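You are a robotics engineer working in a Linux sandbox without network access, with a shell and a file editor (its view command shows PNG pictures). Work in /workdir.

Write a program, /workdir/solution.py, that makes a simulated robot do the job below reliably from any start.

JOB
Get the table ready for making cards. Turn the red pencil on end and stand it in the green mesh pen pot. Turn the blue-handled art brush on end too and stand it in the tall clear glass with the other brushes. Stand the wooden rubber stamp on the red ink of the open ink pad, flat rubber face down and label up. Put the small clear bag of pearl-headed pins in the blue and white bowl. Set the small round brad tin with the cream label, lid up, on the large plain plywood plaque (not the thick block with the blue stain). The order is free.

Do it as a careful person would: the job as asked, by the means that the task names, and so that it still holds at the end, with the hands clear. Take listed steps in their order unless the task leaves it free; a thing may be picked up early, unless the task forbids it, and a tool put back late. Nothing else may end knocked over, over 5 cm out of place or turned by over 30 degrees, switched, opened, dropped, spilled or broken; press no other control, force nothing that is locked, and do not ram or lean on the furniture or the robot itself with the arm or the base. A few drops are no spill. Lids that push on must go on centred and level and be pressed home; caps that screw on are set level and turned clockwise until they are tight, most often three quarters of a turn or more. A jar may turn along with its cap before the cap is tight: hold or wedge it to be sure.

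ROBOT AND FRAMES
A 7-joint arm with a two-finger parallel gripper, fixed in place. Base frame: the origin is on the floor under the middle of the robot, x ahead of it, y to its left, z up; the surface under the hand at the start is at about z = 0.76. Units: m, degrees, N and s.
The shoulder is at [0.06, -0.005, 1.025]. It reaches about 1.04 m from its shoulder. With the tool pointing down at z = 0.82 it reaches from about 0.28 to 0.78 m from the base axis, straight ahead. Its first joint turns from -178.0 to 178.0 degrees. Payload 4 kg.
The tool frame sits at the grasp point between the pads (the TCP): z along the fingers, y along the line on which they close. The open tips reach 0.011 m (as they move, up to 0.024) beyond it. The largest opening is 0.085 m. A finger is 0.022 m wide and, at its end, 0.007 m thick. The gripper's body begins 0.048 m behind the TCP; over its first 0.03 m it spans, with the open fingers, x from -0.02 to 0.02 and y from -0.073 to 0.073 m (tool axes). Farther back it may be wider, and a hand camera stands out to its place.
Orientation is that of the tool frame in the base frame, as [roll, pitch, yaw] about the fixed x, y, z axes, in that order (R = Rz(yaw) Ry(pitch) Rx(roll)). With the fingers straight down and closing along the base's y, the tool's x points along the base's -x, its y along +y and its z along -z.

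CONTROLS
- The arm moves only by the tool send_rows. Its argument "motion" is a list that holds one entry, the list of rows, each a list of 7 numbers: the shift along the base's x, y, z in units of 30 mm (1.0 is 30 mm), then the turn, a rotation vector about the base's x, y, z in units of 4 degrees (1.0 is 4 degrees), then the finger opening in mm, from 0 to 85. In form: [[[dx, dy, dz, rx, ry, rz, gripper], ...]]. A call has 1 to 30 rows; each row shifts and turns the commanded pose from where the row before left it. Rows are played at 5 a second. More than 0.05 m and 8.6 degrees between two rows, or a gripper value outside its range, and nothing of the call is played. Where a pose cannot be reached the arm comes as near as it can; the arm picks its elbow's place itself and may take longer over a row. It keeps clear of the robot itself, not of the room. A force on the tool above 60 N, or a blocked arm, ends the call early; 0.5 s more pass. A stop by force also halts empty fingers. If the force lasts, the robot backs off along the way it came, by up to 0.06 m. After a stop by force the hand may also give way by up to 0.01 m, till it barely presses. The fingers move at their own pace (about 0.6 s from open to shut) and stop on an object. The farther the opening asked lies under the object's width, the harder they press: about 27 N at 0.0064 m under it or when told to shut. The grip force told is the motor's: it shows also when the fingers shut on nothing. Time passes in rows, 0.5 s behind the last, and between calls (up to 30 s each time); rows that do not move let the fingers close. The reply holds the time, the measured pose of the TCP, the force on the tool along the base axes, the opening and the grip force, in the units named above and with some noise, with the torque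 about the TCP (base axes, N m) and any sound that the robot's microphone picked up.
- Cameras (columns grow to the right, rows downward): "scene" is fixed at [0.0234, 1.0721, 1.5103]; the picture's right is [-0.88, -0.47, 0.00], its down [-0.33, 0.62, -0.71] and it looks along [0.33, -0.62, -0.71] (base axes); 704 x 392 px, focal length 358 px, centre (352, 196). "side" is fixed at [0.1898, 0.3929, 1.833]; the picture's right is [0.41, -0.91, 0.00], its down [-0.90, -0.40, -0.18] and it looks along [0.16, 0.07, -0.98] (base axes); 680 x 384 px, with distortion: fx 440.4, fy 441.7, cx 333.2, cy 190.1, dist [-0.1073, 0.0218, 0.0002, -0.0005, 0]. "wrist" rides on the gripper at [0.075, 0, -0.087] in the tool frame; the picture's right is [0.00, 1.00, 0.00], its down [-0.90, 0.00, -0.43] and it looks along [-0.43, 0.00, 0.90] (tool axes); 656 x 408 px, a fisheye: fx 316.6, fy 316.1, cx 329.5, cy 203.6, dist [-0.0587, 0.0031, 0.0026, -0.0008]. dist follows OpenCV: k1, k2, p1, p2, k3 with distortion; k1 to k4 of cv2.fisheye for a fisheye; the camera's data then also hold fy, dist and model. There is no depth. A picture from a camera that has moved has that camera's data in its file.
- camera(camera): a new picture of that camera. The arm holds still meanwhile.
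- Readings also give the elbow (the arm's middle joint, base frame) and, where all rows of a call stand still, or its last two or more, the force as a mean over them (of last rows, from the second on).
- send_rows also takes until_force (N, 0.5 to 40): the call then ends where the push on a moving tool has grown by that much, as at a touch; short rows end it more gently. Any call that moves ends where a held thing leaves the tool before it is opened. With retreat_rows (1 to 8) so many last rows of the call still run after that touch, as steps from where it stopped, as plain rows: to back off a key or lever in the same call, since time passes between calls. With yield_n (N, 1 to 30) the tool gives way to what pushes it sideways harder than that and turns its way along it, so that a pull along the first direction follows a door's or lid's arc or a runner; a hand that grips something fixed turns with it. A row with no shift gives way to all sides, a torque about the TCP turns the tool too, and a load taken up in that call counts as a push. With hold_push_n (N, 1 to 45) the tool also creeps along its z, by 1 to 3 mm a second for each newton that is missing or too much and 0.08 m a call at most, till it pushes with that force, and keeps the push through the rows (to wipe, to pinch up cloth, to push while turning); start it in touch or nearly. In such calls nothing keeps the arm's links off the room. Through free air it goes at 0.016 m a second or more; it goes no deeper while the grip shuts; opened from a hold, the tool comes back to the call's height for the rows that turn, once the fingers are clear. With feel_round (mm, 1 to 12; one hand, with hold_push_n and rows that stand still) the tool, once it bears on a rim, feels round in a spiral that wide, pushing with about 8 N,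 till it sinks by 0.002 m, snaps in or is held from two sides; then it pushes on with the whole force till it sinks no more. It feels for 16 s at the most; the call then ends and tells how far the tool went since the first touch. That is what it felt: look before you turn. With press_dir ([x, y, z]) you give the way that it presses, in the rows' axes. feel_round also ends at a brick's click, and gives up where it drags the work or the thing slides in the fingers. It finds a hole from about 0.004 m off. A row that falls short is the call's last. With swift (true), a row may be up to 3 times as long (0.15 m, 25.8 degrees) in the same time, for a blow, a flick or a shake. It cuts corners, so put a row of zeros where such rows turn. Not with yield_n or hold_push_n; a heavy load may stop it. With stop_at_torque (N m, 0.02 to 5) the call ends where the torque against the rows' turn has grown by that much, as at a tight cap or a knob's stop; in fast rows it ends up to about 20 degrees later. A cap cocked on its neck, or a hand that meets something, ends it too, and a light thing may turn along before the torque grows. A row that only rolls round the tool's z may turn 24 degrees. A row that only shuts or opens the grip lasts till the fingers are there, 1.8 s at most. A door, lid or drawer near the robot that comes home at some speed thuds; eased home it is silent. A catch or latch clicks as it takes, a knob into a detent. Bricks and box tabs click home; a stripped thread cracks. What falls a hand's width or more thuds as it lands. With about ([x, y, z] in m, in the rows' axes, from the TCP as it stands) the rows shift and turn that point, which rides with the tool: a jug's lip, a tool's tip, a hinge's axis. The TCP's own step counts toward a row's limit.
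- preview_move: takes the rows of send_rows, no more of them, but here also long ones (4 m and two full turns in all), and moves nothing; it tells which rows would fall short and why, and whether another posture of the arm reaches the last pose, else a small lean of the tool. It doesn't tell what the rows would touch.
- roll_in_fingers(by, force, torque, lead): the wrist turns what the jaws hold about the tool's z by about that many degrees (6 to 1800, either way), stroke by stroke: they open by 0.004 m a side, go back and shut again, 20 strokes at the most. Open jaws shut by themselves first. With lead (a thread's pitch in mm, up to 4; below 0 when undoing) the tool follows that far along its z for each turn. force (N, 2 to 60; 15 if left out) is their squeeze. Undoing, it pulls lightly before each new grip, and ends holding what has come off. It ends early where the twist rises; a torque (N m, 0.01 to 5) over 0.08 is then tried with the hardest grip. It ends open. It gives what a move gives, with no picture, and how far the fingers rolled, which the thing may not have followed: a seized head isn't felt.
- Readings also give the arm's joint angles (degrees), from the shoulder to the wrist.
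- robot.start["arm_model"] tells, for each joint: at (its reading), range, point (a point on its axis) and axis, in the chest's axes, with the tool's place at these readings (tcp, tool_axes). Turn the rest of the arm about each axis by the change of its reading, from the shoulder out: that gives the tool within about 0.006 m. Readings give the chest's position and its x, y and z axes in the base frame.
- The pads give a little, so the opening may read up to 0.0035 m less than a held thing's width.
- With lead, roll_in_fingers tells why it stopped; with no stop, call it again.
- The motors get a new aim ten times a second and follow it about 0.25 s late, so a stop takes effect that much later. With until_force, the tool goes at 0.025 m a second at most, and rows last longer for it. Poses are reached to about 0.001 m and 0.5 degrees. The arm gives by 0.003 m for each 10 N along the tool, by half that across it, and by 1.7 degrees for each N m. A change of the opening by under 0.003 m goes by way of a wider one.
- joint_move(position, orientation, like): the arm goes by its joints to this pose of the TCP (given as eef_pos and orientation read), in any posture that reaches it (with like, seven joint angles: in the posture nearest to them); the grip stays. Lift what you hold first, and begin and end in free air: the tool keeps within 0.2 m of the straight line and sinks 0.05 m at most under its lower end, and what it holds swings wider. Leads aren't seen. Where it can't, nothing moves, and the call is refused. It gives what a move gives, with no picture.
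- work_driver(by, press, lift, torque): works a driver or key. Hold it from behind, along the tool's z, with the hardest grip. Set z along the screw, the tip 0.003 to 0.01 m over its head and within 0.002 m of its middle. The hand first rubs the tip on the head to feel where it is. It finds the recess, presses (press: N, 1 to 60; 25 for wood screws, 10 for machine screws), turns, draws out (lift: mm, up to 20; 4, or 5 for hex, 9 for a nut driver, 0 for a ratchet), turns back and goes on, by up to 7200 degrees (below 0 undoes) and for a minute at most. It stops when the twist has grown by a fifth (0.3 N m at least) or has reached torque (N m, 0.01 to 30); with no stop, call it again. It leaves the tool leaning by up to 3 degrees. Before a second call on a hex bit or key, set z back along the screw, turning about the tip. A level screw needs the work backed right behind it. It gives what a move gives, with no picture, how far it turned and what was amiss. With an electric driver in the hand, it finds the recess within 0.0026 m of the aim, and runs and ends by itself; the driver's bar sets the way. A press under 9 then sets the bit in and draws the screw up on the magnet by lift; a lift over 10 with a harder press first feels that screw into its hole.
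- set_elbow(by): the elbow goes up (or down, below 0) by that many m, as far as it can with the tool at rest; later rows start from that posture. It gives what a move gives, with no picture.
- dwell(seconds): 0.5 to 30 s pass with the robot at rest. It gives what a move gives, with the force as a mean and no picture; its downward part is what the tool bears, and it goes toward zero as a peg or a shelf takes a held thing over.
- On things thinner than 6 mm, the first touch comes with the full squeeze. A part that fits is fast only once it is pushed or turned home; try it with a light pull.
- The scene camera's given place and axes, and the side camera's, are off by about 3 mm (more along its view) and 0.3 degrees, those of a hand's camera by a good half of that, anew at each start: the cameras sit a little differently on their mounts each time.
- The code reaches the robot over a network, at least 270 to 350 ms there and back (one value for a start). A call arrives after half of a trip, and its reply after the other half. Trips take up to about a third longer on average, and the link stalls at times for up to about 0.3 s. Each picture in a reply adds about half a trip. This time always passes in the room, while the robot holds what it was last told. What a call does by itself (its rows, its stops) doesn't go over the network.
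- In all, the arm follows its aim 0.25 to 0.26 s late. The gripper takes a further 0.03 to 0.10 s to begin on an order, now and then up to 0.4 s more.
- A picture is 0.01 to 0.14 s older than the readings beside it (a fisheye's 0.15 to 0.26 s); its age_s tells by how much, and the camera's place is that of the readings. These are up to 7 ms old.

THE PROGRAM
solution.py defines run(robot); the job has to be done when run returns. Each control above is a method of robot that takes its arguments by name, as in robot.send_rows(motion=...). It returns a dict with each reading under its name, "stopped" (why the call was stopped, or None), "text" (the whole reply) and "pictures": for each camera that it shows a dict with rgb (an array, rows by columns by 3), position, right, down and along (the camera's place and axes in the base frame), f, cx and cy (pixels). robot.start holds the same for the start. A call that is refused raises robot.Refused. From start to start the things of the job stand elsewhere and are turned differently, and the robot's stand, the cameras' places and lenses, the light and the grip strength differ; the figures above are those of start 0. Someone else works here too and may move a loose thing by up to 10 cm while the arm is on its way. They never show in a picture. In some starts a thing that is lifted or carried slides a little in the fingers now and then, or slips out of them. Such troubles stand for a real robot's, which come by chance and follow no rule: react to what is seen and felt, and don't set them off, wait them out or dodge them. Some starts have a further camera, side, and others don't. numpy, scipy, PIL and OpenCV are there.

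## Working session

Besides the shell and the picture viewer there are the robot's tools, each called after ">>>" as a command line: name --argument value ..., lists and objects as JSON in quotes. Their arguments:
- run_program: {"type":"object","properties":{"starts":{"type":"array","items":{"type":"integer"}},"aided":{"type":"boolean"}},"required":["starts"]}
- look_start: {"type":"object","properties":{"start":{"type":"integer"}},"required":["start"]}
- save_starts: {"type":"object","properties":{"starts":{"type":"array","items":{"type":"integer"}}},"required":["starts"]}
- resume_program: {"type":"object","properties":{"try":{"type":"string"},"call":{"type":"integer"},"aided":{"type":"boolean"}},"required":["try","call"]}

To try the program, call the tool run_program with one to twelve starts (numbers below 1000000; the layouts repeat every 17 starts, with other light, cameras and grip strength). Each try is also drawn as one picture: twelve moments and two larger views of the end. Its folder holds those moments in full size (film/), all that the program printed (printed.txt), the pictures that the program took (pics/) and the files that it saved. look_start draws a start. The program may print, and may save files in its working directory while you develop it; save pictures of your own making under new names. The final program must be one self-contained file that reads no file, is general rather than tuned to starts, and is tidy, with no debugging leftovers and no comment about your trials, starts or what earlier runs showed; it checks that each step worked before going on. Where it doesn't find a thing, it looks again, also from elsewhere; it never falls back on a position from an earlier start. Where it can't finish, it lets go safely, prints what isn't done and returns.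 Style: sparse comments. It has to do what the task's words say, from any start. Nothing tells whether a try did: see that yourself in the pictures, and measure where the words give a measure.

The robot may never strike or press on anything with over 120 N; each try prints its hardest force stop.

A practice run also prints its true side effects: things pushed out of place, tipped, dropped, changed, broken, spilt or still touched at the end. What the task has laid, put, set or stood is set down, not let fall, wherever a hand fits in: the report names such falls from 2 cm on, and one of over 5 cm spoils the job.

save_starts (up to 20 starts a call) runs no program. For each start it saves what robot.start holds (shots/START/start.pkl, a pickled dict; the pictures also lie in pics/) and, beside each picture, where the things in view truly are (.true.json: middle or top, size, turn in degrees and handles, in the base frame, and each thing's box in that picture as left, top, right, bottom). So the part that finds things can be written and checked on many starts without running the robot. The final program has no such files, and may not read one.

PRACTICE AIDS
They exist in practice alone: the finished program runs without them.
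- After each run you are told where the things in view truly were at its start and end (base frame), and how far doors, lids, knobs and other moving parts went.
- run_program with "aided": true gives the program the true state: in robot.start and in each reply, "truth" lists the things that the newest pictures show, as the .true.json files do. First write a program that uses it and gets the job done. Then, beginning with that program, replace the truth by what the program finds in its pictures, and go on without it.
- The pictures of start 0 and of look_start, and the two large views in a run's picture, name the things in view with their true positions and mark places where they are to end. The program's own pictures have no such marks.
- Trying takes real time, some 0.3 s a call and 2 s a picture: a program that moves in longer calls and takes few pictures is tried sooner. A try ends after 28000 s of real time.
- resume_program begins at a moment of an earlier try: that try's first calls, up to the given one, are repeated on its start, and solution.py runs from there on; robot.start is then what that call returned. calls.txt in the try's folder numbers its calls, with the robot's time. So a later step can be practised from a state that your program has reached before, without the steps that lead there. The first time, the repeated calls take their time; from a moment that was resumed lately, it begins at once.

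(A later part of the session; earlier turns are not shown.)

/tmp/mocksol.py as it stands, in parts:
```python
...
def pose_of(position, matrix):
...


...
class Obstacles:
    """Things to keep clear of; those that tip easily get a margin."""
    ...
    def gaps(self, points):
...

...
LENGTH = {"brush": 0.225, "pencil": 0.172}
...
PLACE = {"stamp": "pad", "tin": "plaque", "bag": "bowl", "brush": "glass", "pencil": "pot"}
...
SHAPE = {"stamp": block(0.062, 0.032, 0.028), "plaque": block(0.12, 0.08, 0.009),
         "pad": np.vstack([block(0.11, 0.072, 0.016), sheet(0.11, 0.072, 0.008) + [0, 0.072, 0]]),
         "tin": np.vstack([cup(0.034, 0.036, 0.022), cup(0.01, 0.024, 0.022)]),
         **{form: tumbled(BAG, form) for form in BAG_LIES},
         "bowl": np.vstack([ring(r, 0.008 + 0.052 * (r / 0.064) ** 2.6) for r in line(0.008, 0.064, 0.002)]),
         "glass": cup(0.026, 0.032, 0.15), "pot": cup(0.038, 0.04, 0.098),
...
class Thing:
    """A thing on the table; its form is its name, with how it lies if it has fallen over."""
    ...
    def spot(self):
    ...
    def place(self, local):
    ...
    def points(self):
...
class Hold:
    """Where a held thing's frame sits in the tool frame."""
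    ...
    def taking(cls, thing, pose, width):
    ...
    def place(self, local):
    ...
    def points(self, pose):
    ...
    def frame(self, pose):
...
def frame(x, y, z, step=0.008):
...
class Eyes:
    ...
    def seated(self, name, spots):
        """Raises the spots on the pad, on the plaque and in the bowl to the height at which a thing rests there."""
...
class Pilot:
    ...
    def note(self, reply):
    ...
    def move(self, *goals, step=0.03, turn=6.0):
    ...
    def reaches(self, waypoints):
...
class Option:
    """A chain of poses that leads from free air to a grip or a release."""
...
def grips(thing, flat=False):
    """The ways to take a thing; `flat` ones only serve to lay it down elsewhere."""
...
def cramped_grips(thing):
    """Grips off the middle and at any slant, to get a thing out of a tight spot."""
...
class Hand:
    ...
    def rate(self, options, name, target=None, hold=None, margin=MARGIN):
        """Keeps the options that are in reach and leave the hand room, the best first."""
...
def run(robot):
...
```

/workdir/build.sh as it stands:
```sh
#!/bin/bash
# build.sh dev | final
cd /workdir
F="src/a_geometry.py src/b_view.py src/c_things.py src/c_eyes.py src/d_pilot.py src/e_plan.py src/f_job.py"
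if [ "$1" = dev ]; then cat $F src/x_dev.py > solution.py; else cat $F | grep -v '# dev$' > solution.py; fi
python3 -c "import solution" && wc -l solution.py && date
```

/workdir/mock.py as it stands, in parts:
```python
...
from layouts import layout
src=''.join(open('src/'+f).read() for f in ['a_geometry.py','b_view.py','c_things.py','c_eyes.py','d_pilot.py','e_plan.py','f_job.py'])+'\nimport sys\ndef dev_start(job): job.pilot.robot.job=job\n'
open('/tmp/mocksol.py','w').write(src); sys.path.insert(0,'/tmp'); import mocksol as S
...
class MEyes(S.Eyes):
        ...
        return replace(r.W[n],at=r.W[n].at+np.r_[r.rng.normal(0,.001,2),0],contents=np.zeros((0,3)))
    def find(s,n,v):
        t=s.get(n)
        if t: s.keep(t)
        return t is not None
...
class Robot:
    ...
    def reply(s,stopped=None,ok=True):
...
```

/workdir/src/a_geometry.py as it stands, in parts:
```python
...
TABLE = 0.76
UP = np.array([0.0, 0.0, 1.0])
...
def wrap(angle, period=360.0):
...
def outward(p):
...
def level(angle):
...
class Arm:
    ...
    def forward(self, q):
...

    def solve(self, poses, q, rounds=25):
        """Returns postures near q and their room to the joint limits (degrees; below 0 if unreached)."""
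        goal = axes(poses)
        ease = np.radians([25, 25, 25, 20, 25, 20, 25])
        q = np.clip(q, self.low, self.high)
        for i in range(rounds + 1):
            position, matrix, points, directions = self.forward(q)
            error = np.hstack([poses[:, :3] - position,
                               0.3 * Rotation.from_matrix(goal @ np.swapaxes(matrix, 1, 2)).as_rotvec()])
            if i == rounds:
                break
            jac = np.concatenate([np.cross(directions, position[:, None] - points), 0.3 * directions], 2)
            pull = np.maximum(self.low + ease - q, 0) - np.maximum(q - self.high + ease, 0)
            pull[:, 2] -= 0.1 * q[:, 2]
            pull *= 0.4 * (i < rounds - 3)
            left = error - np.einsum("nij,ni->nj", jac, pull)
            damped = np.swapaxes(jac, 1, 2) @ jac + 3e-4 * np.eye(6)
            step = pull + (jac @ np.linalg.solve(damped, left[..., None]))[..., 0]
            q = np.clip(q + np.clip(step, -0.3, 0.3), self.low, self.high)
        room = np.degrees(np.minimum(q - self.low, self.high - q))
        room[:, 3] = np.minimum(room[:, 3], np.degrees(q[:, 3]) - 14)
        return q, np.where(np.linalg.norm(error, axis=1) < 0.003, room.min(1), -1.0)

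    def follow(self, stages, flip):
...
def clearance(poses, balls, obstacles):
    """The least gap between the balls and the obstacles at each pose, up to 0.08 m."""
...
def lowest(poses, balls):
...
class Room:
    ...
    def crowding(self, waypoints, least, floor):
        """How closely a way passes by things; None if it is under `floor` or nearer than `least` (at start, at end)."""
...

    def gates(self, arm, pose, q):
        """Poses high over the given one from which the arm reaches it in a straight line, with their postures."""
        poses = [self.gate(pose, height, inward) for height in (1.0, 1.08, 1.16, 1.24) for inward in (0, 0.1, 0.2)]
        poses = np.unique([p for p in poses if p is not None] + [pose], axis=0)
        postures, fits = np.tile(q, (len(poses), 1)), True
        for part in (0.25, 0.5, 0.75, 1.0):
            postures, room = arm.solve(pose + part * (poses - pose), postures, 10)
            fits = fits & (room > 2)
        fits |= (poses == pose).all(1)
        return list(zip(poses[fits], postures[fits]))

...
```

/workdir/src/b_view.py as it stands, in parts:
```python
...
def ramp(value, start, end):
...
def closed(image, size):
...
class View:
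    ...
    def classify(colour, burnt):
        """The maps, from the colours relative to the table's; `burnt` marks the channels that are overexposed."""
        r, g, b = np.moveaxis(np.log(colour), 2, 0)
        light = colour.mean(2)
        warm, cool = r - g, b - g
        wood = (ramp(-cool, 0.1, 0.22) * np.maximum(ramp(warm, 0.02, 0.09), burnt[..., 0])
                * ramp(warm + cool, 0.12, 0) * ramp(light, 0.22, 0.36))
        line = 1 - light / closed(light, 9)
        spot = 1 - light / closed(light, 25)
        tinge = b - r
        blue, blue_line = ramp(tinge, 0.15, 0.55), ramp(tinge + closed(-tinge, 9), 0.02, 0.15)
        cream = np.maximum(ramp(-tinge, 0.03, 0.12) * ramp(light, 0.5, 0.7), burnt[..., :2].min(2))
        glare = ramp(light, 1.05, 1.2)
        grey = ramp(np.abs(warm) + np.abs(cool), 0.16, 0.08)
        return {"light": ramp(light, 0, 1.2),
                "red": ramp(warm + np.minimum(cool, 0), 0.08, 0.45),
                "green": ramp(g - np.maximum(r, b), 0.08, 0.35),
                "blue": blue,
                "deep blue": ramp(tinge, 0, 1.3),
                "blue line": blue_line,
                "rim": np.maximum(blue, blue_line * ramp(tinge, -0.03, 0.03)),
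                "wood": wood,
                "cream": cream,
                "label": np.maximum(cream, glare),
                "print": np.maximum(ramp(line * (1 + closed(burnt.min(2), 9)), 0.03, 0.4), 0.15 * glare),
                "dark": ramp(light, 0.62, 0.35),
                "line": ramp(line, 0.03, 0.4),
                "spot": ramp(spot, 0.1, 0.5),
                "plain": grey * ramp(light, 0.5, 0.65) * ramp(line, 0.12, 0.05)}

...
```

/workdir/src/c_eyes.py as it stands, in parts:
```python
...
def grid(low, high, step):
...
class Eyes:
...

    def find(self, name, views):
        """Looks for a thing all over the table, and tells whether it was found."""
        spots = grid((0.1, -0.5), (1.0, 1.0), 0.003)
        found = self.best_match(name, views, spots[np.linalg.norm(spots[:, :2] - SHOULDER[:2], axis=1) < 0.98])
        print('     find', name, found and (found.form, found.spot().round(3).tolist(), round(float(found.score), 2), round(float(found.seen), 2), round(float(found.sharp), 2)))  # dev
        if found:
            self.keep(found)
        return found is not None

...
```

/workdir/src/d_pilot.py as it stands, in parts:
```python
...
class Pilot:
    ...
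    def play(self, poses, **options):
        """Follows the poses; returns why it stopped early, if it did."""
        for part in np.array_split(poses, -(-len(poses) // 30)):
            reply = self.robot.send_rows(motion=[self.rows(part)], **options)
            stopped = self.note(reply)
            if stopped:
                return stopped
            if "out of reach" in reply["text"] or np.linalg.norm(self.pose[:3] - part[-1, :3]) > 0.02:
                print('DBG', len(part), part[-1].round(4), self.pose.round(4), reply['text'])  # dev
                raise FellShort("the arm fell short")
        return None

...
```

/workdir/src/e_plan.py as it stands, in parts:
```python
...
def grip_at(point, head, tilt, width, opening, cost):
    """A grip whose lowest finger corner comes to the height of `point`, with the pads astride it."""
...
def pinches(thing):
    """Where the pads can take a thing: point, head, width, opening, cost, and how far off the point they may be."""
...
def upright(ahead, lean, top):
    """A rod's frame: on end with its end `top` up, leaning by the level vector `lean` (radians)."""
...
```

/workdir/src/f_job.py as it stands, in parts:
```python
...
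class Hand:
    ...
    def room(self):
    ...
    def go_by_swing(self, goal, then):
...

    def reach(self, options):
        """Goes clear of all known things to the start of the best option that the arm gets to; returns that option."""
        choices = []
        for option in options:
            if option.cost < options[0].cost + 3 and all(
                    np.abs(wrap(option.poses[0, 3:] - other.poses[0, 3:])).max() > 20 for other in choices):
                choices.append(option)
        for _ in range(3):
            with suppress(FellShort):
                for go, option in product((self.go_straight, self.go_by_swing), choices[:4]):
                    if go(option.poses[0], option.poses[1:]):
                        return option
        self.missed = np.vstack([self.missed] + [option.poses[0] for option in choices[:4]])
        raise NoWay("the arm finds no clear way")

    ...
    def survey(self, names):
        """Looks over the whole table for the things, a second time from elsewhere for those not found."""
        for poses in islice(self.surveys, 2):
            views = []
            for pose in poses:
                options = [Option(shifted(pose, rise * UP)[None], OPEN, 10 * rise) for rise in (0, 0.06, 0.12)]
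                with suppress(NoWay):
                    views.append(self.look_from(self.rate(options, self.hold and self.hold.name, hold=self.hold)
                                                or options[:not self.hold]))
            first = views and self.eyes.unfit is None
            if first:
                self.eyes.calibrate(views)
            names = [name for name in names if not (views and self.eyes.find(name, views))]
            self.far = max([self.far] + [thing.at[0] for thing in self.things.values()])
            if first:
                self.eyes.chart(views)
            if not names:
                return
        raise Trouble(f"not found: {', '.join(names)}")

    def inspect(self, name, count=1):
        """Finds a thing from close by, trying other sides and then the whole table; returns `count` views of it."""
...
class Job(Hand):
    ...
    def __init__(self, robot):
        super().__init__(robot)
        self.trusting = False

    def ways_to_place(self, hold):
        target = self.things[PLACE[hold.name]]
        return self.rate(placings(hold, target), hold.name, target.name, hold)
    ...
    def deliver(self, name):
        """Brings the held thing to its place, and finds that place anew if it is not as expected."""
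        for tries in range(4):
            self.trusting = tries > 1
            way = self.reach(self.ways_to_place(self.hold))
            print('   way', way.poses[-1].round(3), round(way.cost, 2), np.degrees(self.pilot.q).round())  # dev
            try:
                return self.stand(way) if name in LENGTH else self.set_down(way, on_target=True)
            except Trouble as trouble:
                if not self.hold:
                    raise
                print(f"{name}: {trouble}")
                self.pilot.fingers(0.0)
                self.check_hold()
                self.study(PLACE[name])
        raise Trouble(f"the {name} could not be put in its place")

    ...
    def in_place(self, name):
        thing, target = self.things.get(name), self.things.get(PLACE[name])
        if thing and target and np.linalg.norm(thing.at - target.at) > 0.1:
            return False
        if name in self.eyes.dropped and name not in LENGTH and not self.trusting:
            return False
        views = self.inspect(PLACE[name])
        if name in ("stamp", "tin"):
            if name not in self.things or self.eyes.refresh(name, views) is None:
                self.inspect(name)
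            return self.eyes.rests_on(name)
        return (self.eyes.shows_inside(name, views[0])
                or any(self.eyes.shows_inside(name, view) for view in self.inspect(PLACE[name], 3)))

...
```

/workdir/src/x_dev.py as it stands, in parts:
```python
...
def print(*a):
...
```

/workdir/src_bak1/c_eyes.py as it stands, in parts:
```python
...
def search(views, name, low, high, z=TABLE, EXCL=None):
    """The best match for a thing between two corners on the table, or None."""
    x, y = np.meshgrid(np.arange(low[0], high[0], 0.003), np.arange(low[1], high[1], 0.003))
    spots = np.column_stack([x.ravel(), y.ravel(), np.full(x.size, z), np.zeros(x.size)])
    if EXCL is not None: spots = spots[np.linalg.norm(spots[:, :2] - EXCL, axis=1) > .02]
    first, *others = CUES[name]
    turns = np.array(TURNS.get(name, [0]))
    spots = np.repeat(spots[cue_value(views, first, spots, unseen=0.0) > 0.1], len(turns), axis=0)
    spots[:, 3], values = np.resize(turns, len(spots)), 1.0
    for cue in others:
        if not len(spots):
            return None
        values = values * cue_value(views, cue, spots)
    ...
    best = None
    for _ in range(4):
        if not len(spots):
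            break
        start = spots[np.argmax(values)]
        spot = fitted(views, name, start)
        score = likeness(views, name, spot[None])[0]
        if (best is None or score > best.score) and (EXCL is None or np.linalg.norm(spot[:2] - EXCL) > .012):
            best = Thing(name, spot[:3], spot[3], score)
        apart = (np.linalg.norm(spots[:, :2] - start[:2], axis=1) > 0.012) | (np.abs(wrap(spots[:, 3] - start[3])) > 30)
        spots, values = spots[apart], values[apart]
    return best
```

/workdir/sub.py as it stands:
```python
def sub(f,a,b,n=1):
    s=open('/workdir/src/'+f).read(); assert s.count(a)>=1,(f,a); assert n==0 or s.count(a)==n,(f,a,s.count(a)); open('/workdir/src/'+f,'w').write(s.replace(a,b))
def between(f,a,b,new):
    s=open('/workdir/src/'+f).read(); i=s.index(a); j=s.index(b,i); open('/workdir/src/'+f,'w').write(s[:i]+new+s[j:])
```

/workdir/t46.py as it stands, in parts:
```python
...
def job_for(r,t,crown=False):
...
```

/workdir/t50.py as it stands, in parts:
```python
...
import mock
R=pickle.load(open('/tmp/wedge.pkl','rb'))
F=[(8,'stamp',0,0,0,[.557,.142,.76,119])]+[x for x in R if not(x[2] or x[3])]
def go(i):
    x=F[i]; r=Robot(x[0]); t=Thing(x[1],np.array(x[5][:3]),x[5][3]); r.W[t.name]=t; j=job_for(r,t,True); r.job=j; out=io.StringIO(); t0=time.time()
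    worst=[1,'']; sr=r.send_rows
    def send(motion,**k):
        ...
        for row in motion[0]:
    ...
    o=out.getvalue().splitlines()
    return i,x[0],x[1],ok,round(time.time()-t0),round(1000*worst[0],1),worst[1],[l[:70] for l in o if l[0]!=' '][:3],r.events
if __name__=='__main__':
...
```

```bash
cd /workdir; export OMP_NUM_THREADS=1 OPENBLAS_NUM_THREADS=1; python3 - <<'E'
from sub import *
sub('b_view.py','''        blue, blue_line = ramp(tinge, 0.15, 0.55), ramp(tinge + closed(-tinge, 9), 0.02, 0.15)
''','''        blue = ramp(np.minimum(tinge, 3 * cool), 0.15, 0.55)
        blue_line = ramp(tinge + closed(-tinge, 9), 0.02, 0.15)
''')
sub('c_eyes.py','''    def find(self, name, views):
        """Looks for a thing all over the table, and tells whether it was found."""
        spots = grid((0.1, -0.5), (1.0, 1.0), 0.003)
''','''    def find(self, name, views, far):
        """Looks for a thing all over the table up to x = far, and tells whether it was found."""
        spots = grid((0.1, -0.5), (far, 1.0), 0.003)
''')
sub('f_job.py','''            names = [name for name in names if not (views and self.eyes.find(name, views))]
''','''            far = self.far + 0.1 if "pad" in self.things else 1.0
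            names = [name for name in names if not (views and self.eyes.find(name, views, far))]
''')
sub('a_geometry.py','''    def solve(self, poses, q, rounds=25):''','''    def room(self, q):
        """How many degrees each posture is from the nearest joint limit, or from a nearly stretched elbow."""
        return np.minimum(np.degrees(np.minimum(q - self.low, self.high - q)).min(-1), np.degrees(q[..., 3]) - 14)

    def solve(self, poses, q, rounds=25):''')
sub('a_geometry.py','''        room = np.degrees(np.minimum(q - self.low, self.high - q))
        room[:, 3] = np.minimum(room[:, 3], np.degrees(q[:, 3]) - 14)
        return q, np.where(np.linalg.norm(error, axis=1) < 0.003, room.min(1), -1.0)
''','''        return q, np.where(np.linalg.norm(error, axis=1) < 0.003, self.room(q), -1.0)
''')
sub('a_geometry.py','''    def gates(self, arm, pose, q):''','''    def steps(self, arm, start, q):
        """Small free moves that leave the joints more room, the best first."""
        least = min(0.02, clearance(start[None], self.balls, self.obstacles)[0]) - 0.002
        floor = min(TABLE + 0.03, lowest(start, self.balls)) - 0.002
        goals = np.array([start + np.r_[rise * UP - inward * level(outward(start)), head, tilt, 0] for
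                          rise, inward, head, tilt in product((0, 0.05), (0, 0.06), (-30, 0, 30), (-15, 0, 15))])
        rooms = arm.solve(goals, np.tile(q, (len(goals), 1)))[1]
        return [goals[i] for i in np.argsort(-rooms) if rooms[i] > arm.room(q) + 2
                and self.crowding([start, goals[i]], (least, least), floor) is not None]

    def gates(self, arm, pose, q):''')
sub('f_job.py','''    def reach(self, options):''','''    def ease(self):
        """Takes joints that are near their limits away from them, and tells whether it did."""
        pilot = self.pilot
        if pilot.arm.room(pilot.q) < 10:
            for goal in self.room().steps(pilot.arm, pilot.pose, pilot.q)[:8]:
                if pilot.reaches([goal]):
                    print('     ease', (goal - pilot.pose).round(3))  # dev
                    pilot.move(goal, step=0.015)
                    return True
        return False

    def reach(self, options):''')
sub('f_job.py','''        for _ in range(3):
            with suppress(FellShort):
                for go, option in product((self.go_straight, self.go_by_swing), choices[:4]):
                    if go(option.poses[0], option.poses[1:]):
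                        return option
''','''        for _ in range(4):
            with suppress(FellShort):
                for go, option in product((self.go_straight, self.go_by_swing), choices[:4]):
                    if go(option.poses[0], option.poses[1:]):
                        # With its shoulder turned backward, the arm would soon run into a joint limit.
                        if abs(self.pilot.q[0]) > np.radians(135):
                            print('     unwind', np.degrees(self.pilot.q).round())  # dev
                            if not self.go_by_swing(option.poses[0], option.poses[1:]):
                                self.pilot.move(option.poses[0])
                        return option
                if not self.ease():
                    break
''')
sub('f_job.py','''        self.trusting = False

''','''        self.trusting = False
        self.brought = set()

''')
sub('f_job.py','''            way = self.reach(self.ways_to_place(self.hold))
''','''            way = self.reach(self.ways_to_place(self.hold))
            self.brought.add(name)
''')
sub('f_job.py','''        if thing and target and np.linalg.norm(thing.at - target.at) > 0.1:
''','''        if thing and target and name not in self.brought and np.linalg.norm(thing.at - target.at) > 0.1:
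''')
E
sed -i 's/def find(s,n,v):/def find(s,n,v,far):/' mock.py; ./build.sh dev; cat > t53.py <<'E'
from t46 import *
import json
def setup(k,q,w,held):
    r=Robot(k%17); r.q=np.clip(np.radians(q),r.arm.low,r.arm.high); p,R,_,_=r.arm.forward(r.q[None]); r.p,r.R=p[0],R[0]; r.w=w
    j=job_for(r,r.W['brush']); j.pilot.note(r.reply()); j.pilot.aim=0 if held else w
    g=grips(r.W['brush'])[2]; h=Hold.taking(r.W['brush'],g.poses[-1],.008)
    if held: j.hold=r.held=h; r.W.pop('brush')
    else:
        j.things['glass'].contents=np.vstack([j.things['glass'].contents,h.points(j.pilot.pose)-.065*UP-j.things['glass'].at]); j.things.pop('brush')
    return r,j
for k,q in((314,[-165,-39,-109,66,-72,105,-82]),(322,[158,-33,108,78,66,99,79]),(268,[162,-4,126,126,24,4,159])):
    r,j=setup(k,q,.007,True); t0=time.time(); ways=j.ways_to_place(j.hold)
    w=min(ways,key=lambda o:np.abs(wrap(o.poses[0]-j.pilot.pose)*[300,300,300,1,1,1]).sum()) if k!=268 else Option(j.pilot.pose[None].copy(),.02,0)
    print(k,j.pilot.pose,w.poses[0]); print(j.go_by_swing(w.poses[0],w.poses[1:]),np.degrees(r.q).round(),r.jumps,round(time.time()-t0))
for k,q,w,held in((314,[-175.4,-59.3,-129.0,39.9,-69.3,117.6,-56.5],.007,True),(314,[-175.7,-59.9,-128.3,40.1,-69.7,117.4,-55.6],.024,False),(322,[175.4,-54.8,141.4,42.4,57.6,117.7,54.4],.024,False)):
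    r,j=setup(k,q,w,held); t0=time.time(); print(k,held,j.pilot.pose, j.room().steps(j.pilot.arm,j.pilot.pose,j.pilot.q)[:1])
    try: j.inspect('glass'); print('ok',np.degrees(r.q).round(),round(time.time()-t0),r.prev)
    except Trouble as e: print(e)
E
python3 t53.py 2>&1 | grep -v refresh
```

```text
1838 solution.py
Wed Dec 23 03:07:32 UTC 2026
314 [   0.628    0.018    1.132 -120.622  -35.239   -0.33 ] [   0.627    0.013    1.133 -121.164  -35.      -0.   ]
     swing 1
True [ -16.   25.   -0.   68.  -34.   79. -100.] 1 0
322 [  0.58    0.007   1.136 122.702 -35.681   0.577] [  0.576   0.012   1.133 122.665 -35.     -0.   ]
     swing 1
True [21. 19.  0. 77. 35. 78. 96.] 1 0
268 [   0.461    0.303    1.043 -143.233  -47.97     0.098] [   0.461    0.303    1.043 -143.233  -47.97     0.098]
False [162.  -4. 126. 126.  24.   4. 159.] 0 0
314 True [  0.645   0.089   0.994 -75.285 -35.648  -3.484] []
the arm finds no clear way
314 False [  0.645   0.086   0.988 -75.045 -35.616  -3.513] [array([   0.645,    0.086,    0.988, -105.045,  -20.616,   -3.513])]
     ease [  0.   0.   0. -30.  15.   0.]
ok [-75. -21. -60. 116. -48.  45.  48.] 2 20
322 False [  0.605  -0.066   1.027  69.484 -37.371   5.004] [array([  0.545,  -0.059,   1.077,  99.484, -22.371,   5.004])]
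     ease [-0.06   0.007  0.05  30.    15.     0.   ]
ok [ 82. -39.  46. 124.  62.  65. -64.] 2 20
```

```bash
cd /workdir; export OMP_NUM_THREADS=1 OPENBLAS_NUM_THREADS=1; cat t42.py | head -30; sed -i 's/\.find(\([a-z]*\),\([a-zA-Z]*\))/.find(\1,\2,1.0)/' t42.py; timeout 500 python3 t42.py 0 brush bowl 2>&1 | tail -12 | cut -c1-300
```

```text
# survey finds under overexposure
from vis import *
import data
from multiprocessing import Pool
NAMESX=sys.argv[2].split(',') if len(sys.argv)>2 else list(S.HEIGHT)
def one(a):
    run,g=a; V=load(run)[:6]; error_of(V[0]); data.GAIN[0]=g; W=[view(v) for v in V]; data.GAIN[0]=0; L={}
    for v in V: L.update(v['L'])
    sp=S.grid((.1,-.5),(1,1),.003); sp=sp[np.linalg.norm(sp[:,:2]-S.SHOULDER[:2],axis=1)<.98]; out={}
    for n in NAMESX:
        if n not in L: continue
        f=S.search(W,n,sp.copy()); t=S.fitted(W,n,np.r_[L[n][:2],.76,L[n][2]])
        out[n]=(np.linalg.norm(f.at[:2]-L[n][:2]) if f else -1,f.score if f else 0,f.sharp if f else t.sharp,[round(float(S.read(W,c[0],c[1],S.frames_of(t.spot()[None]))[0][0]),2) for c in S.CUES[n]])
    return run,out
if __name__=='__main__':
    runs=sorted(glob.glob('runs/01[23467]_*'))
    for g in map(float,sys.argv[1].split(',')):
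        R=Pool(2).map(one,[(r,g) for r in runs],1); print('gain',g,len(R))
        for n in NAMESX:
            A=np.array([o[n][:3] for _,o in R if n in o]); C=np.array([o[n][3] for _,o in R if n in o])
            print(f'  {n:7} lost {(A[:,0]<0).sum()} wrong {(A[:,0]>.012).sum()} err {A[A[:,0]<.012,0].max():.4f} score',np.percentile(A[:,1],[0,10,50]).round(2),'sharp',np.percentile(A[:,2],[0,10,50]).round(2),'cues',np.median(C,0).round(2).tolist())
gain 0.0 24
  brush   lost 0 wrong 0 err 0.0033 score [0.95 1.   1.  ] sharp [1.45 1.67 1.91] cues [0.25, 0.72, 0.42, 0.0, 0.0, 0.88]
```

```bash
cd /workdir; export OMP_NUM_THREADS=1 OPENBLAS_NUM_THREADS=1; TROUBLE=1 timeout 570 python3 mock.py 17 37 | cut -c1-100,150-420 | sed 's/a move was stopped (the held thing left)/slip/g'
```

```text
18 t=482 calls=205 pics=121 jumps=2 cpu=40 placed=5 ['brush'] ['st1.75', 'st1.75', 'ti0.0', 'ba2.48'brush', 'move glass', 'slip brush', 'slip pencil', 'move pot'] ['stamp: the stamp is not seen where it was', 'bag: the bag is not seen where it was', 'brush: slip', 'brush: slip', 'brush: not found: 
17 t=448 calls=192 pics=125 jumps=0 cpu=49 placed=4 ['brush'] ['st1.15', 'ti0.18', 'br0.3', 'br0.3',que is not seen where it was', 'bag: there is no room to take the bag and bring it to its place', 'bag: there is no room to take the bag and bring it to its place', 'bag: there is no room to take the bag and bring it to its place', 'bag: there is no room to take the bag 
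19 t=368 calls=169 pics=87 jumps=0 cpu=32 placed=5 ['pencil', 'pencil', 'pencil'] ['st0.87', 'ti0.2'encil'] ['stamp: the pad is not seen where it was', 'bag: the bag is not seen where it was', 'pencil: slip', 'pencil: the pencil is not seen where it was']
20 t=484 calls=213 pics=121 jumps=0 cpu=40 placed=5 ['brush', 'brush'] ['st2.33', 'ti0.0', 'ti0.0', br0.2', 'br0.46', 'pe0.03'] ['slip tin', 'move brush', 'slip brush', 'move glass', 'slip brush'] ['tin: slip', 'bag: the bag is not seen where it was', 'bag: the bag is not seen where it was', 'brush: the brush is not seen where it was
21 t=895 calls=387 pics=183 jumps=6 cpu=75 placed=5 ['stamp', 'bag', 'brush'] ['st4.1', 'st0.0', 'st', 'ba2.14', 'ba2.16', 'ba2.82', 'ba1.97', 'br0.54', 'br0.55', 'br0.56', 'br1.83', 'br0.92', 'pe1.11'] ['stamp on its side', 'slip stamp', 'rolled', 'stamp on its back', 'slip stamp', 'rolled', 'BAD RELEASE [ 0.445 -0.164  0.791] [-0.  0. -1.]', 'move stamp', 'rolled', '
22 t=647 calls=247 pics=129 jumps=15 cpu=61 placed=5 [] ['st2.78', 'ti1.27', 'ba5.16', 'ba5.18', 'ba3', 'pe0.08', 'pe0.08'] ['move brush', 'move brush', 'slip brush', 'slip pencil', 'move pot'] ['bag: the bag is not seen where it was', 'bag: the bag is not seen where it was', 'brush: the brush is not seen where it was', 'brush: things have been moved', 'brush: the brus
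23 t=423 calls=179 pics=111 jumps=0 cpu=32 placed=5 [] ['st1.22', 'ti0.0', 'ti0.0', 'ba2.37', 'ba2.325', 'pe0.33'] ['move pad', 'move brush', 'slip brush'] ['stamp: the pad is not seen where it was', 'tin: the tin is not seen where it was', 'bag: the bag is not seen where it was', 'brush: the brush is not seen where it was', 'brush: things have been moved', 'brush: a m
24 t=739 calls=308 pics=174 jumps=4 cpu=53 placed=5 ['brush', 'brush', 'brush'] ['st2.74', 'ti0.18','br0.2', 'pe2.31'] ['move pencil', 'move bag', 'slip brush', 'slip brush', 'slip brush', 'slip brush', 'slip brush'] ['tin: the plaque is not seen where it was', 'bag: things have been moved', 'brush: slip', 'brush: the brush has slipp
26 t=303 calls=133 pics=80 jumps=1 cpu=28 placed=4 [] ['st2.5', 'ba2.9', 'ba2.9', 'br0.35', 'br0.35'there is no room to take the tin and bring it to its place', 'tin: there is no room to take the tin and bring it to its place', 'tin: there is no room to take the tin and bring it to its place', 'tin: there is no room to take the tin and bring it to its place', 'tin: the
25 t=567 calls=264 pics=125 jumps=0 cpu=68 placed=5 ['stamp', 'stamp', 'bag'] ['st4.19', 'st4.19', 'r0.3', 'br0.3', 'pe0.18', 'ba6.74'] ['move brush', 'move stamp', 'move stamp', 'slip tin', 'bag on its back', 'slip bag', 'bag on its back', 'slip bag', 'bag on its face', 'slip bag', 'move glass', 'slip brush', 'slip brush'] ['stamp: things have been moved', 'stamp: the
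27 t=509 calls=224 pics=116 jumps=2 cpu=32 placed=5 [] ['st3.47', 'st2.62', 'ti0.18', 'ba1.98', 'br0.03'] ['move stamp', 'move stamp', 'slip pencil', 'move pot', 'slip pencil', 'slip pencil', 'slip pencil', 'move pot'] ['stamp: things have been moved', 'bag: the bowl is not seen where it was', 'pencil: slip', 'pencil: a move was stop
28 t=510 calls=201 pics=105 jumps=3 cpu=46 placed=5 ['brush'] ['st1.28', 'ti0.18', 'ba2.48', 'ba4.86g', 'move pot', 'slip brush'] ['bag: the bag has slipped out of the fingers', 'brush: things have been moved', 'brush: slip', 'DBG 21 [  0.59    0.173   1.133 144.394 -35.      0.   ] [  0.65    0.167   1.085 107.274 -38.582   4.611] o
30 t=435 calls=179 pics=86 jumps=3 cpu=27 placed=5 ['brush'] ['st0.66', 'ti0.0', 'ba3.6', 'br0.35', ['brush: slip', 'brush: the glass is not seen where it was', 'brush: things have been moved', 'pencil: the pot is not seen where it was']
29 t=531 calls=242 pics=115 jumps=0 cpu=60 placed=5 ['stamp', 'stamp'] ['st1.6', 'st1.6', 'st1.98', .87', 'ba1.87', 'ba1.87', 'br0.65', 'pe0.03'] ['move stamp', 'stamp on its back', 'slip stamp', 'rolled', 'stamp on its back', 'slip stamp', 'rolled', 'rolled', 'move bag'] ['stamp: things have been moved', 'stamp: slip', 'stamp: the p
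31 t=346 calls=153 pics=82 jumps=1 cpu=20 placed=5 [] ['st1.5', 'st1.5', 'ti0.0', 'ba1.98', 'br0.3',tamp: the stamp is not seen where it was', 'tin: the plaque is not seen where it was', 'brush: the brush is not seen where it was', 'pencil: the pencil is not seen where it was', 'pencil: slip', 'pencil: the pencil has slipped out of t
33 t=782 calls=343 pics=209 jumps=2 cpu=72 placed=5 ['brush', 'brush', 'stamp'] ['st0.51', 'st0.51',r0.5', 'br2.25', 'pe0.38', 'pe0.38', 'pe0.38', 'st0.15'] ['move pad', 'stamp', 'slip stamp', 'slip brush', 'slip brush', 'slip brush', 'slip brush', 'slip brush', 'move pencil', 'slip pencil'] ['stamp: the stamp is not seen where it was', 'stamp: the pad is not seen wher
34 t=262 calls=116 pics=62 jumps=0 cpu=19 placed=5 [] ['st0.78', 'ti0.18', 'ba3.11', 'ba2.91', 'br0. things have been moved']
35 t=491 calls=209 pics=114 jumps=0 cpu=63 placed=5 ['brush', 'brush', 'brush'] ['st2.63', 'ti0.0',  ['move pot', 'move bag', 'slip brush', 'move brush', 'slip brush'] ['stamp: the pad is not seen where it was', 'tin: the plaque is not seen where it was', 'bag: the bag is not seen where it was', 'brush: slip', 'brush: the brush is no
32 t=1048 calls=439 pics=219 jumps=0 cpu=203 placed=4 ['stamp', 'stamp', 'stamp', 'stamp', 'brush', 'st0.0', 'ti0.39', 'ti0.43', 'ba1.97', 'ba1.97', 'br0.25', 'br0.25', 'br0.25', 'br0.25', 'br3.15', 'pe0.03', 'pe0.03', 'pe0.03'] ['move brush', 'move plaque', 'stamp on its back', 'slip stamp', 'move stamp', 'rolled', 'BAD RELEASE [0.549 0.055 0.791] [-0.  0. -1.]', 'rol
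36 t=534 calls=234 pics=118 jumps=0 cpu=56 placed=5 ['bag'] ['st5.83', 'ti0.18', 'ti0.18', 'ba4.52', 'pe0.28'] ['move pad', 'bag on its face', 'slip bag', 'bag on its face', 'slip bag', 'move brush', 'slip pencil', 'slip pencil', 'move pot', 'slip pencil'] ['stamp: things have been moved', 'tin: the tin is not seen where it was', 'bag: the bowl is not seen where it was
```

```bash
cd /workdir; export OMP_NUM_THREADS=1 OPENBLAS_NUM_THREADS=1; cat > t54.py <<'E'
from t46 import *
def paths(k):
    r=Robot(k); P={n:[] for n in PLACE}; sr=r.send_rows
    def send(motion,**kw):
        if r.held:
            p,M=r.p,r.R
            for row in motion[0]:
                p=p+np.array(row[:3])*.03; M=Rotation.from_rotvec(np.array(row[3:6])*4,degrees=True).as_matrix()@M
                if np.abs(row[:6]).max()>.3: P[r.held.name].append(r.held.frame(pose_of(p,M))[0])
        return sr(motion,**kw)
    r.send_rows=send
    with contextlib.redirect_stdout(io.StringIO()): S.run(r)
    r=Robot(k); rng=np.random.default_rng(k); res=[]
    for n in PLACE:
        c=0
        while c<12:
            p=P[n][rng.integers(len(P[n]))]; t=Thing(n,np.r_[p[:2]+rng.normal(0,.01+.12*(p[2]-TABLE),2),TABLE],rng.uniform(0,360))
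            o=cKDTree(np.vstack([r.W[m].place(SHAPE[m]) for m in('glass','pot','bowl')])[:,:2])
            if o.query(t.points()[:,:2])[0].min()>.003 and all(np.linalg.norm(t.at-r.W[m].at)>.04 for m in('glass','pot','bowl')):
                c+=1; j=job_for(r,t)
                for m in list(PLACE)[:list(PLACE).index(n)]: j.things.pop(m)
                t.at[2]=j.eyes.seated(n,t.spot()[None])[0,2]
                a=bool(j.rate(grips(t),n,PLACE[n] if t.at[2]>.764 else None)) or bool(j.rate(grips(t,True),n))
                b=a or bool(j.rate(cramped_grips(t),n,margin=.003))
                near=min((m for m in j.things if m!=n),key=lambda m:Obstacles([j.things[m]],0).gaps(t.points()).min())
                res.append((k,n,a,b,near,t.spot().round(3).tolist(),(t.at-r.W[near].at)[:2].round(3).tolist()))
    return res
if __name__=='__main__':
    from multiprocessing import Pool
    R=sum(Pool(2).map(paths,range(17),1),[]); pickle.dump(R,open('/tmp/wedge2.pkl','wb'))
    for n in PLACE:
        X=[x for x in R if x[1]==n]; print(n,len(X),'no ordinary',sum(not x[2] for x in X),'none',sum(not x[3] for x in X))
    for x in R:
        if not x[3]: print(x)
E
time timeout 570 python3 t54.py
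```

```text
stamp 204 no ordinary 19 none 8
tin 204 no ordinary 2 none 2
bag 204 no ordinary 2 none 2
brush 204 no ordinary 10 none 1
pencil 204 no ordinary 4 none 1
(1, 'stamp', False, False, 'pad', [0.711, 0.374, 0.76, 224.456], [-0.051, 0.051])
(2, 'stamp', False, False, 'pad', [0.58, 0.311, 0.76, 36.253], [-0.033, 0.017])
(2, 'bag', False, False, 'bowl', [0.46, 0.706, 0.76, 326.462], [0.079, -0.065])
(3, 'stamp', False, False, 'pad', [0.783, 0.108, 0.76, 278.38], [-0.027, 0.038])
(4, 'stamp', False, False, 'pad', [0.698, 0.23, 0.76, 171.374], [0.022, -0.049])
(6, 'brush', False, False, 'pad', [0.777, 0.187, 0.76, 94.278], [0.159, -0.084])
(7, 'stamp', False, False, 'pad', [0.77, 0.345, 0.76, 89.105], [-0.035, -0.052])
(7, 'bag', False, False, 'bowl', [0.357, 0.778, 0.76, 316.148], [0.06, -0.088])
(10, 'stamp', False, False, 'pad', [0.632, 0.428, 0.76, 248.053], [-0.041, 0.002])
(11, 'tin', False, False, 'bag', [0.502, 0.498, 0.76, 251.05], [0.022, -0.007])
(11, 'tin', False, False, 'bag', [0.5, 0.51, 0.76, 105.471], [0.02, 0.005])
(12, 'pencil', False, False, 'plaque', [0.476, 0.43, 0.76, 282.565], [0.053, -0.028])
(13, 'stamp', False, False, 'pad', [0.676, 0.232, 0.76, 103.067], [-0.035, -0.018])
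(14, 'stamp', False, False, 'pad', [0.668, 0.313, 0.76, 234.07], [-0.005, -0.053])
real	3m59.022s
user	7m52.150s
sys	0m0.223s
```

```bash
cd /workdir; export OMP_NUM_THREADS=1 OPENBLAS_NUM_THREADS=1; python3 - <<'E'
from sub import *
between('e_plan.py','def cramped_grips(','def upright(','''def cramped_grips(thing):
    """Grips off the middle, high up and at any slant, to get a thing out of a tight spot."""
    rises = (0,) if thing.name in LENGTH else (0, 0.012)
    return [grip_at(point + off * level(head) + rise * UP, head, tilt, width, min(opening, width + 0.018),
                    cost / 3 + 0.5 * abs(off) / (play or 1) + 60 * rise + abs(tilt - 15) / 80)
            for point, head, width, opening, cost, play in pinches(thing)
            for off, rise, tilt in product(np.unique(np.linspace(-play, play, 7)), rises, range(-30, 60, 8))]


''')
E
sed -e "s#/tmp/wedge.pkl#/tmp/wedge2.pkl#" -e "s/^F=.*/F=[(x[0],x[1],0,0,0,x[5]) for x in R if not x[2]]/" -e "s/j=job_for(r,t,True); r.job=j;/[r.W.pop(m) for m in list(PLACE)[:list(PLACE).index(t.name)]]; j=job_for(r,t,True); r.job=j;/" -e "s/\[l\[:70\] for l in o if l\[0\]!=' '\]\[:3\]/[l[:40] for l in o if l[0]!=' '][:2]/" t50.py > t55.py; timeout 570 python3 t55.py
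```

```text
0 0 stamp True 3 67.8 go_straight/reach [] []
1 1 stamp True 7 80.0 go_straight/reach [] []
2 1 stamp True 9 80.0 go_straight/reach [] []
3 2 stamp True 6 20.9 take/tk [] []
4 2 stamp True 5 39.7 go_straight/reach [] []
5 2 bag False 7 80.0 go_straight/reach ['bag: there is no room to take the bag an', 'bag: there is no room to take the bag an'] []
6 3 stamp True 5 43.4 move/set_down [] []
7 4 stamp True 11 35.1 take/tk [] []
8 4 stamp True 14 33.7 go_straight/reach [] []
9 4 stamp True 9 30.8 go_straight/reach [] []
10 4 stamp True 15 11.1 take/tk [] []
11 4 stamp True 17 8.8 take/tk [] []
12 4 brush True 6 10.9 land/take [] []
13 4 brush True 8 9.8 move/take [] []
14 4 pencil True 6 17.6 land/take [] []
15 4 pencil True 5 2.1 land/take [] []
16 5 brush True 11 27.0 move/stand [] []
17 6 brush False 8 37.0 go_straight/reach ['brush: there is no room to take the brus', 'brush: there is no room to take the brus'] []
18 7 stamp True 11 40.7 move/set_down [] []
19 7 bag False 6 80.0 go_straight/reach ['bag: there is no room to take the bag an', 'bag: there is no room to take the bag an'] []
20 8 stamp True 22 13.7 take/tk [] []
21 8 stamp True 24 6.3 go_straight/reach [] []
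22 8 brush True 12 7.8 land/take [] []
23 8 brush True 10 -1.3 land/take [] []
24 8 brush True 11 15.0 land/take [] []
25 9 brush True 13 25.5 take/tk [] []
26 10 stamp True 18 13.6 take/tk [] []
27 10 stamp True 17 11.4 take/tk [] []
28 11 tin True 6 6.5 take/tk [] []
29 11 tin True 6 6.0 take/tk ['tin: there is no room to take the tin an'] []
30 12 pencil False 10 80.0 go_straight/reach ['pencil: there is no room to take the pen', 'pencil: there is no room to take the pen'] []
31 13 stamp True 8 41.0 set_down/shift [] []
32 14 stamp True 5 35.5 take/tk [] []
33 15 stamp True 5 30.4 take/tk [] []
34 15 brush True 9 17.6 move/stand [] []
35 15 pencil True 8 21.8 land/take [] []
36 16 brush True 9 27.2 move/stand [] []
```

```bash
cd /workdir; python3 - <<'E'
from sub import *
sub('d_pilot.py',"print('DBG', len(part), part[-1].round(4), self.pose.round(4), reply['text'])","print('DBG', len(part), part[-1].round(3), self.pose.round(3), np.degrees(self.q).round(), [l[40:] for l in reply['text'].splitlines() if 'out of' in l])")
E
./build.sh dev; rm -rf src_bak6; cp -r src src_bak6; df -h /workdir | tail -1
```

```text
1839 solution.py
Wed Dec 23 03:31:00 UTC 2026
/dev/vda        252G  3.8G   78G   5% /
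```

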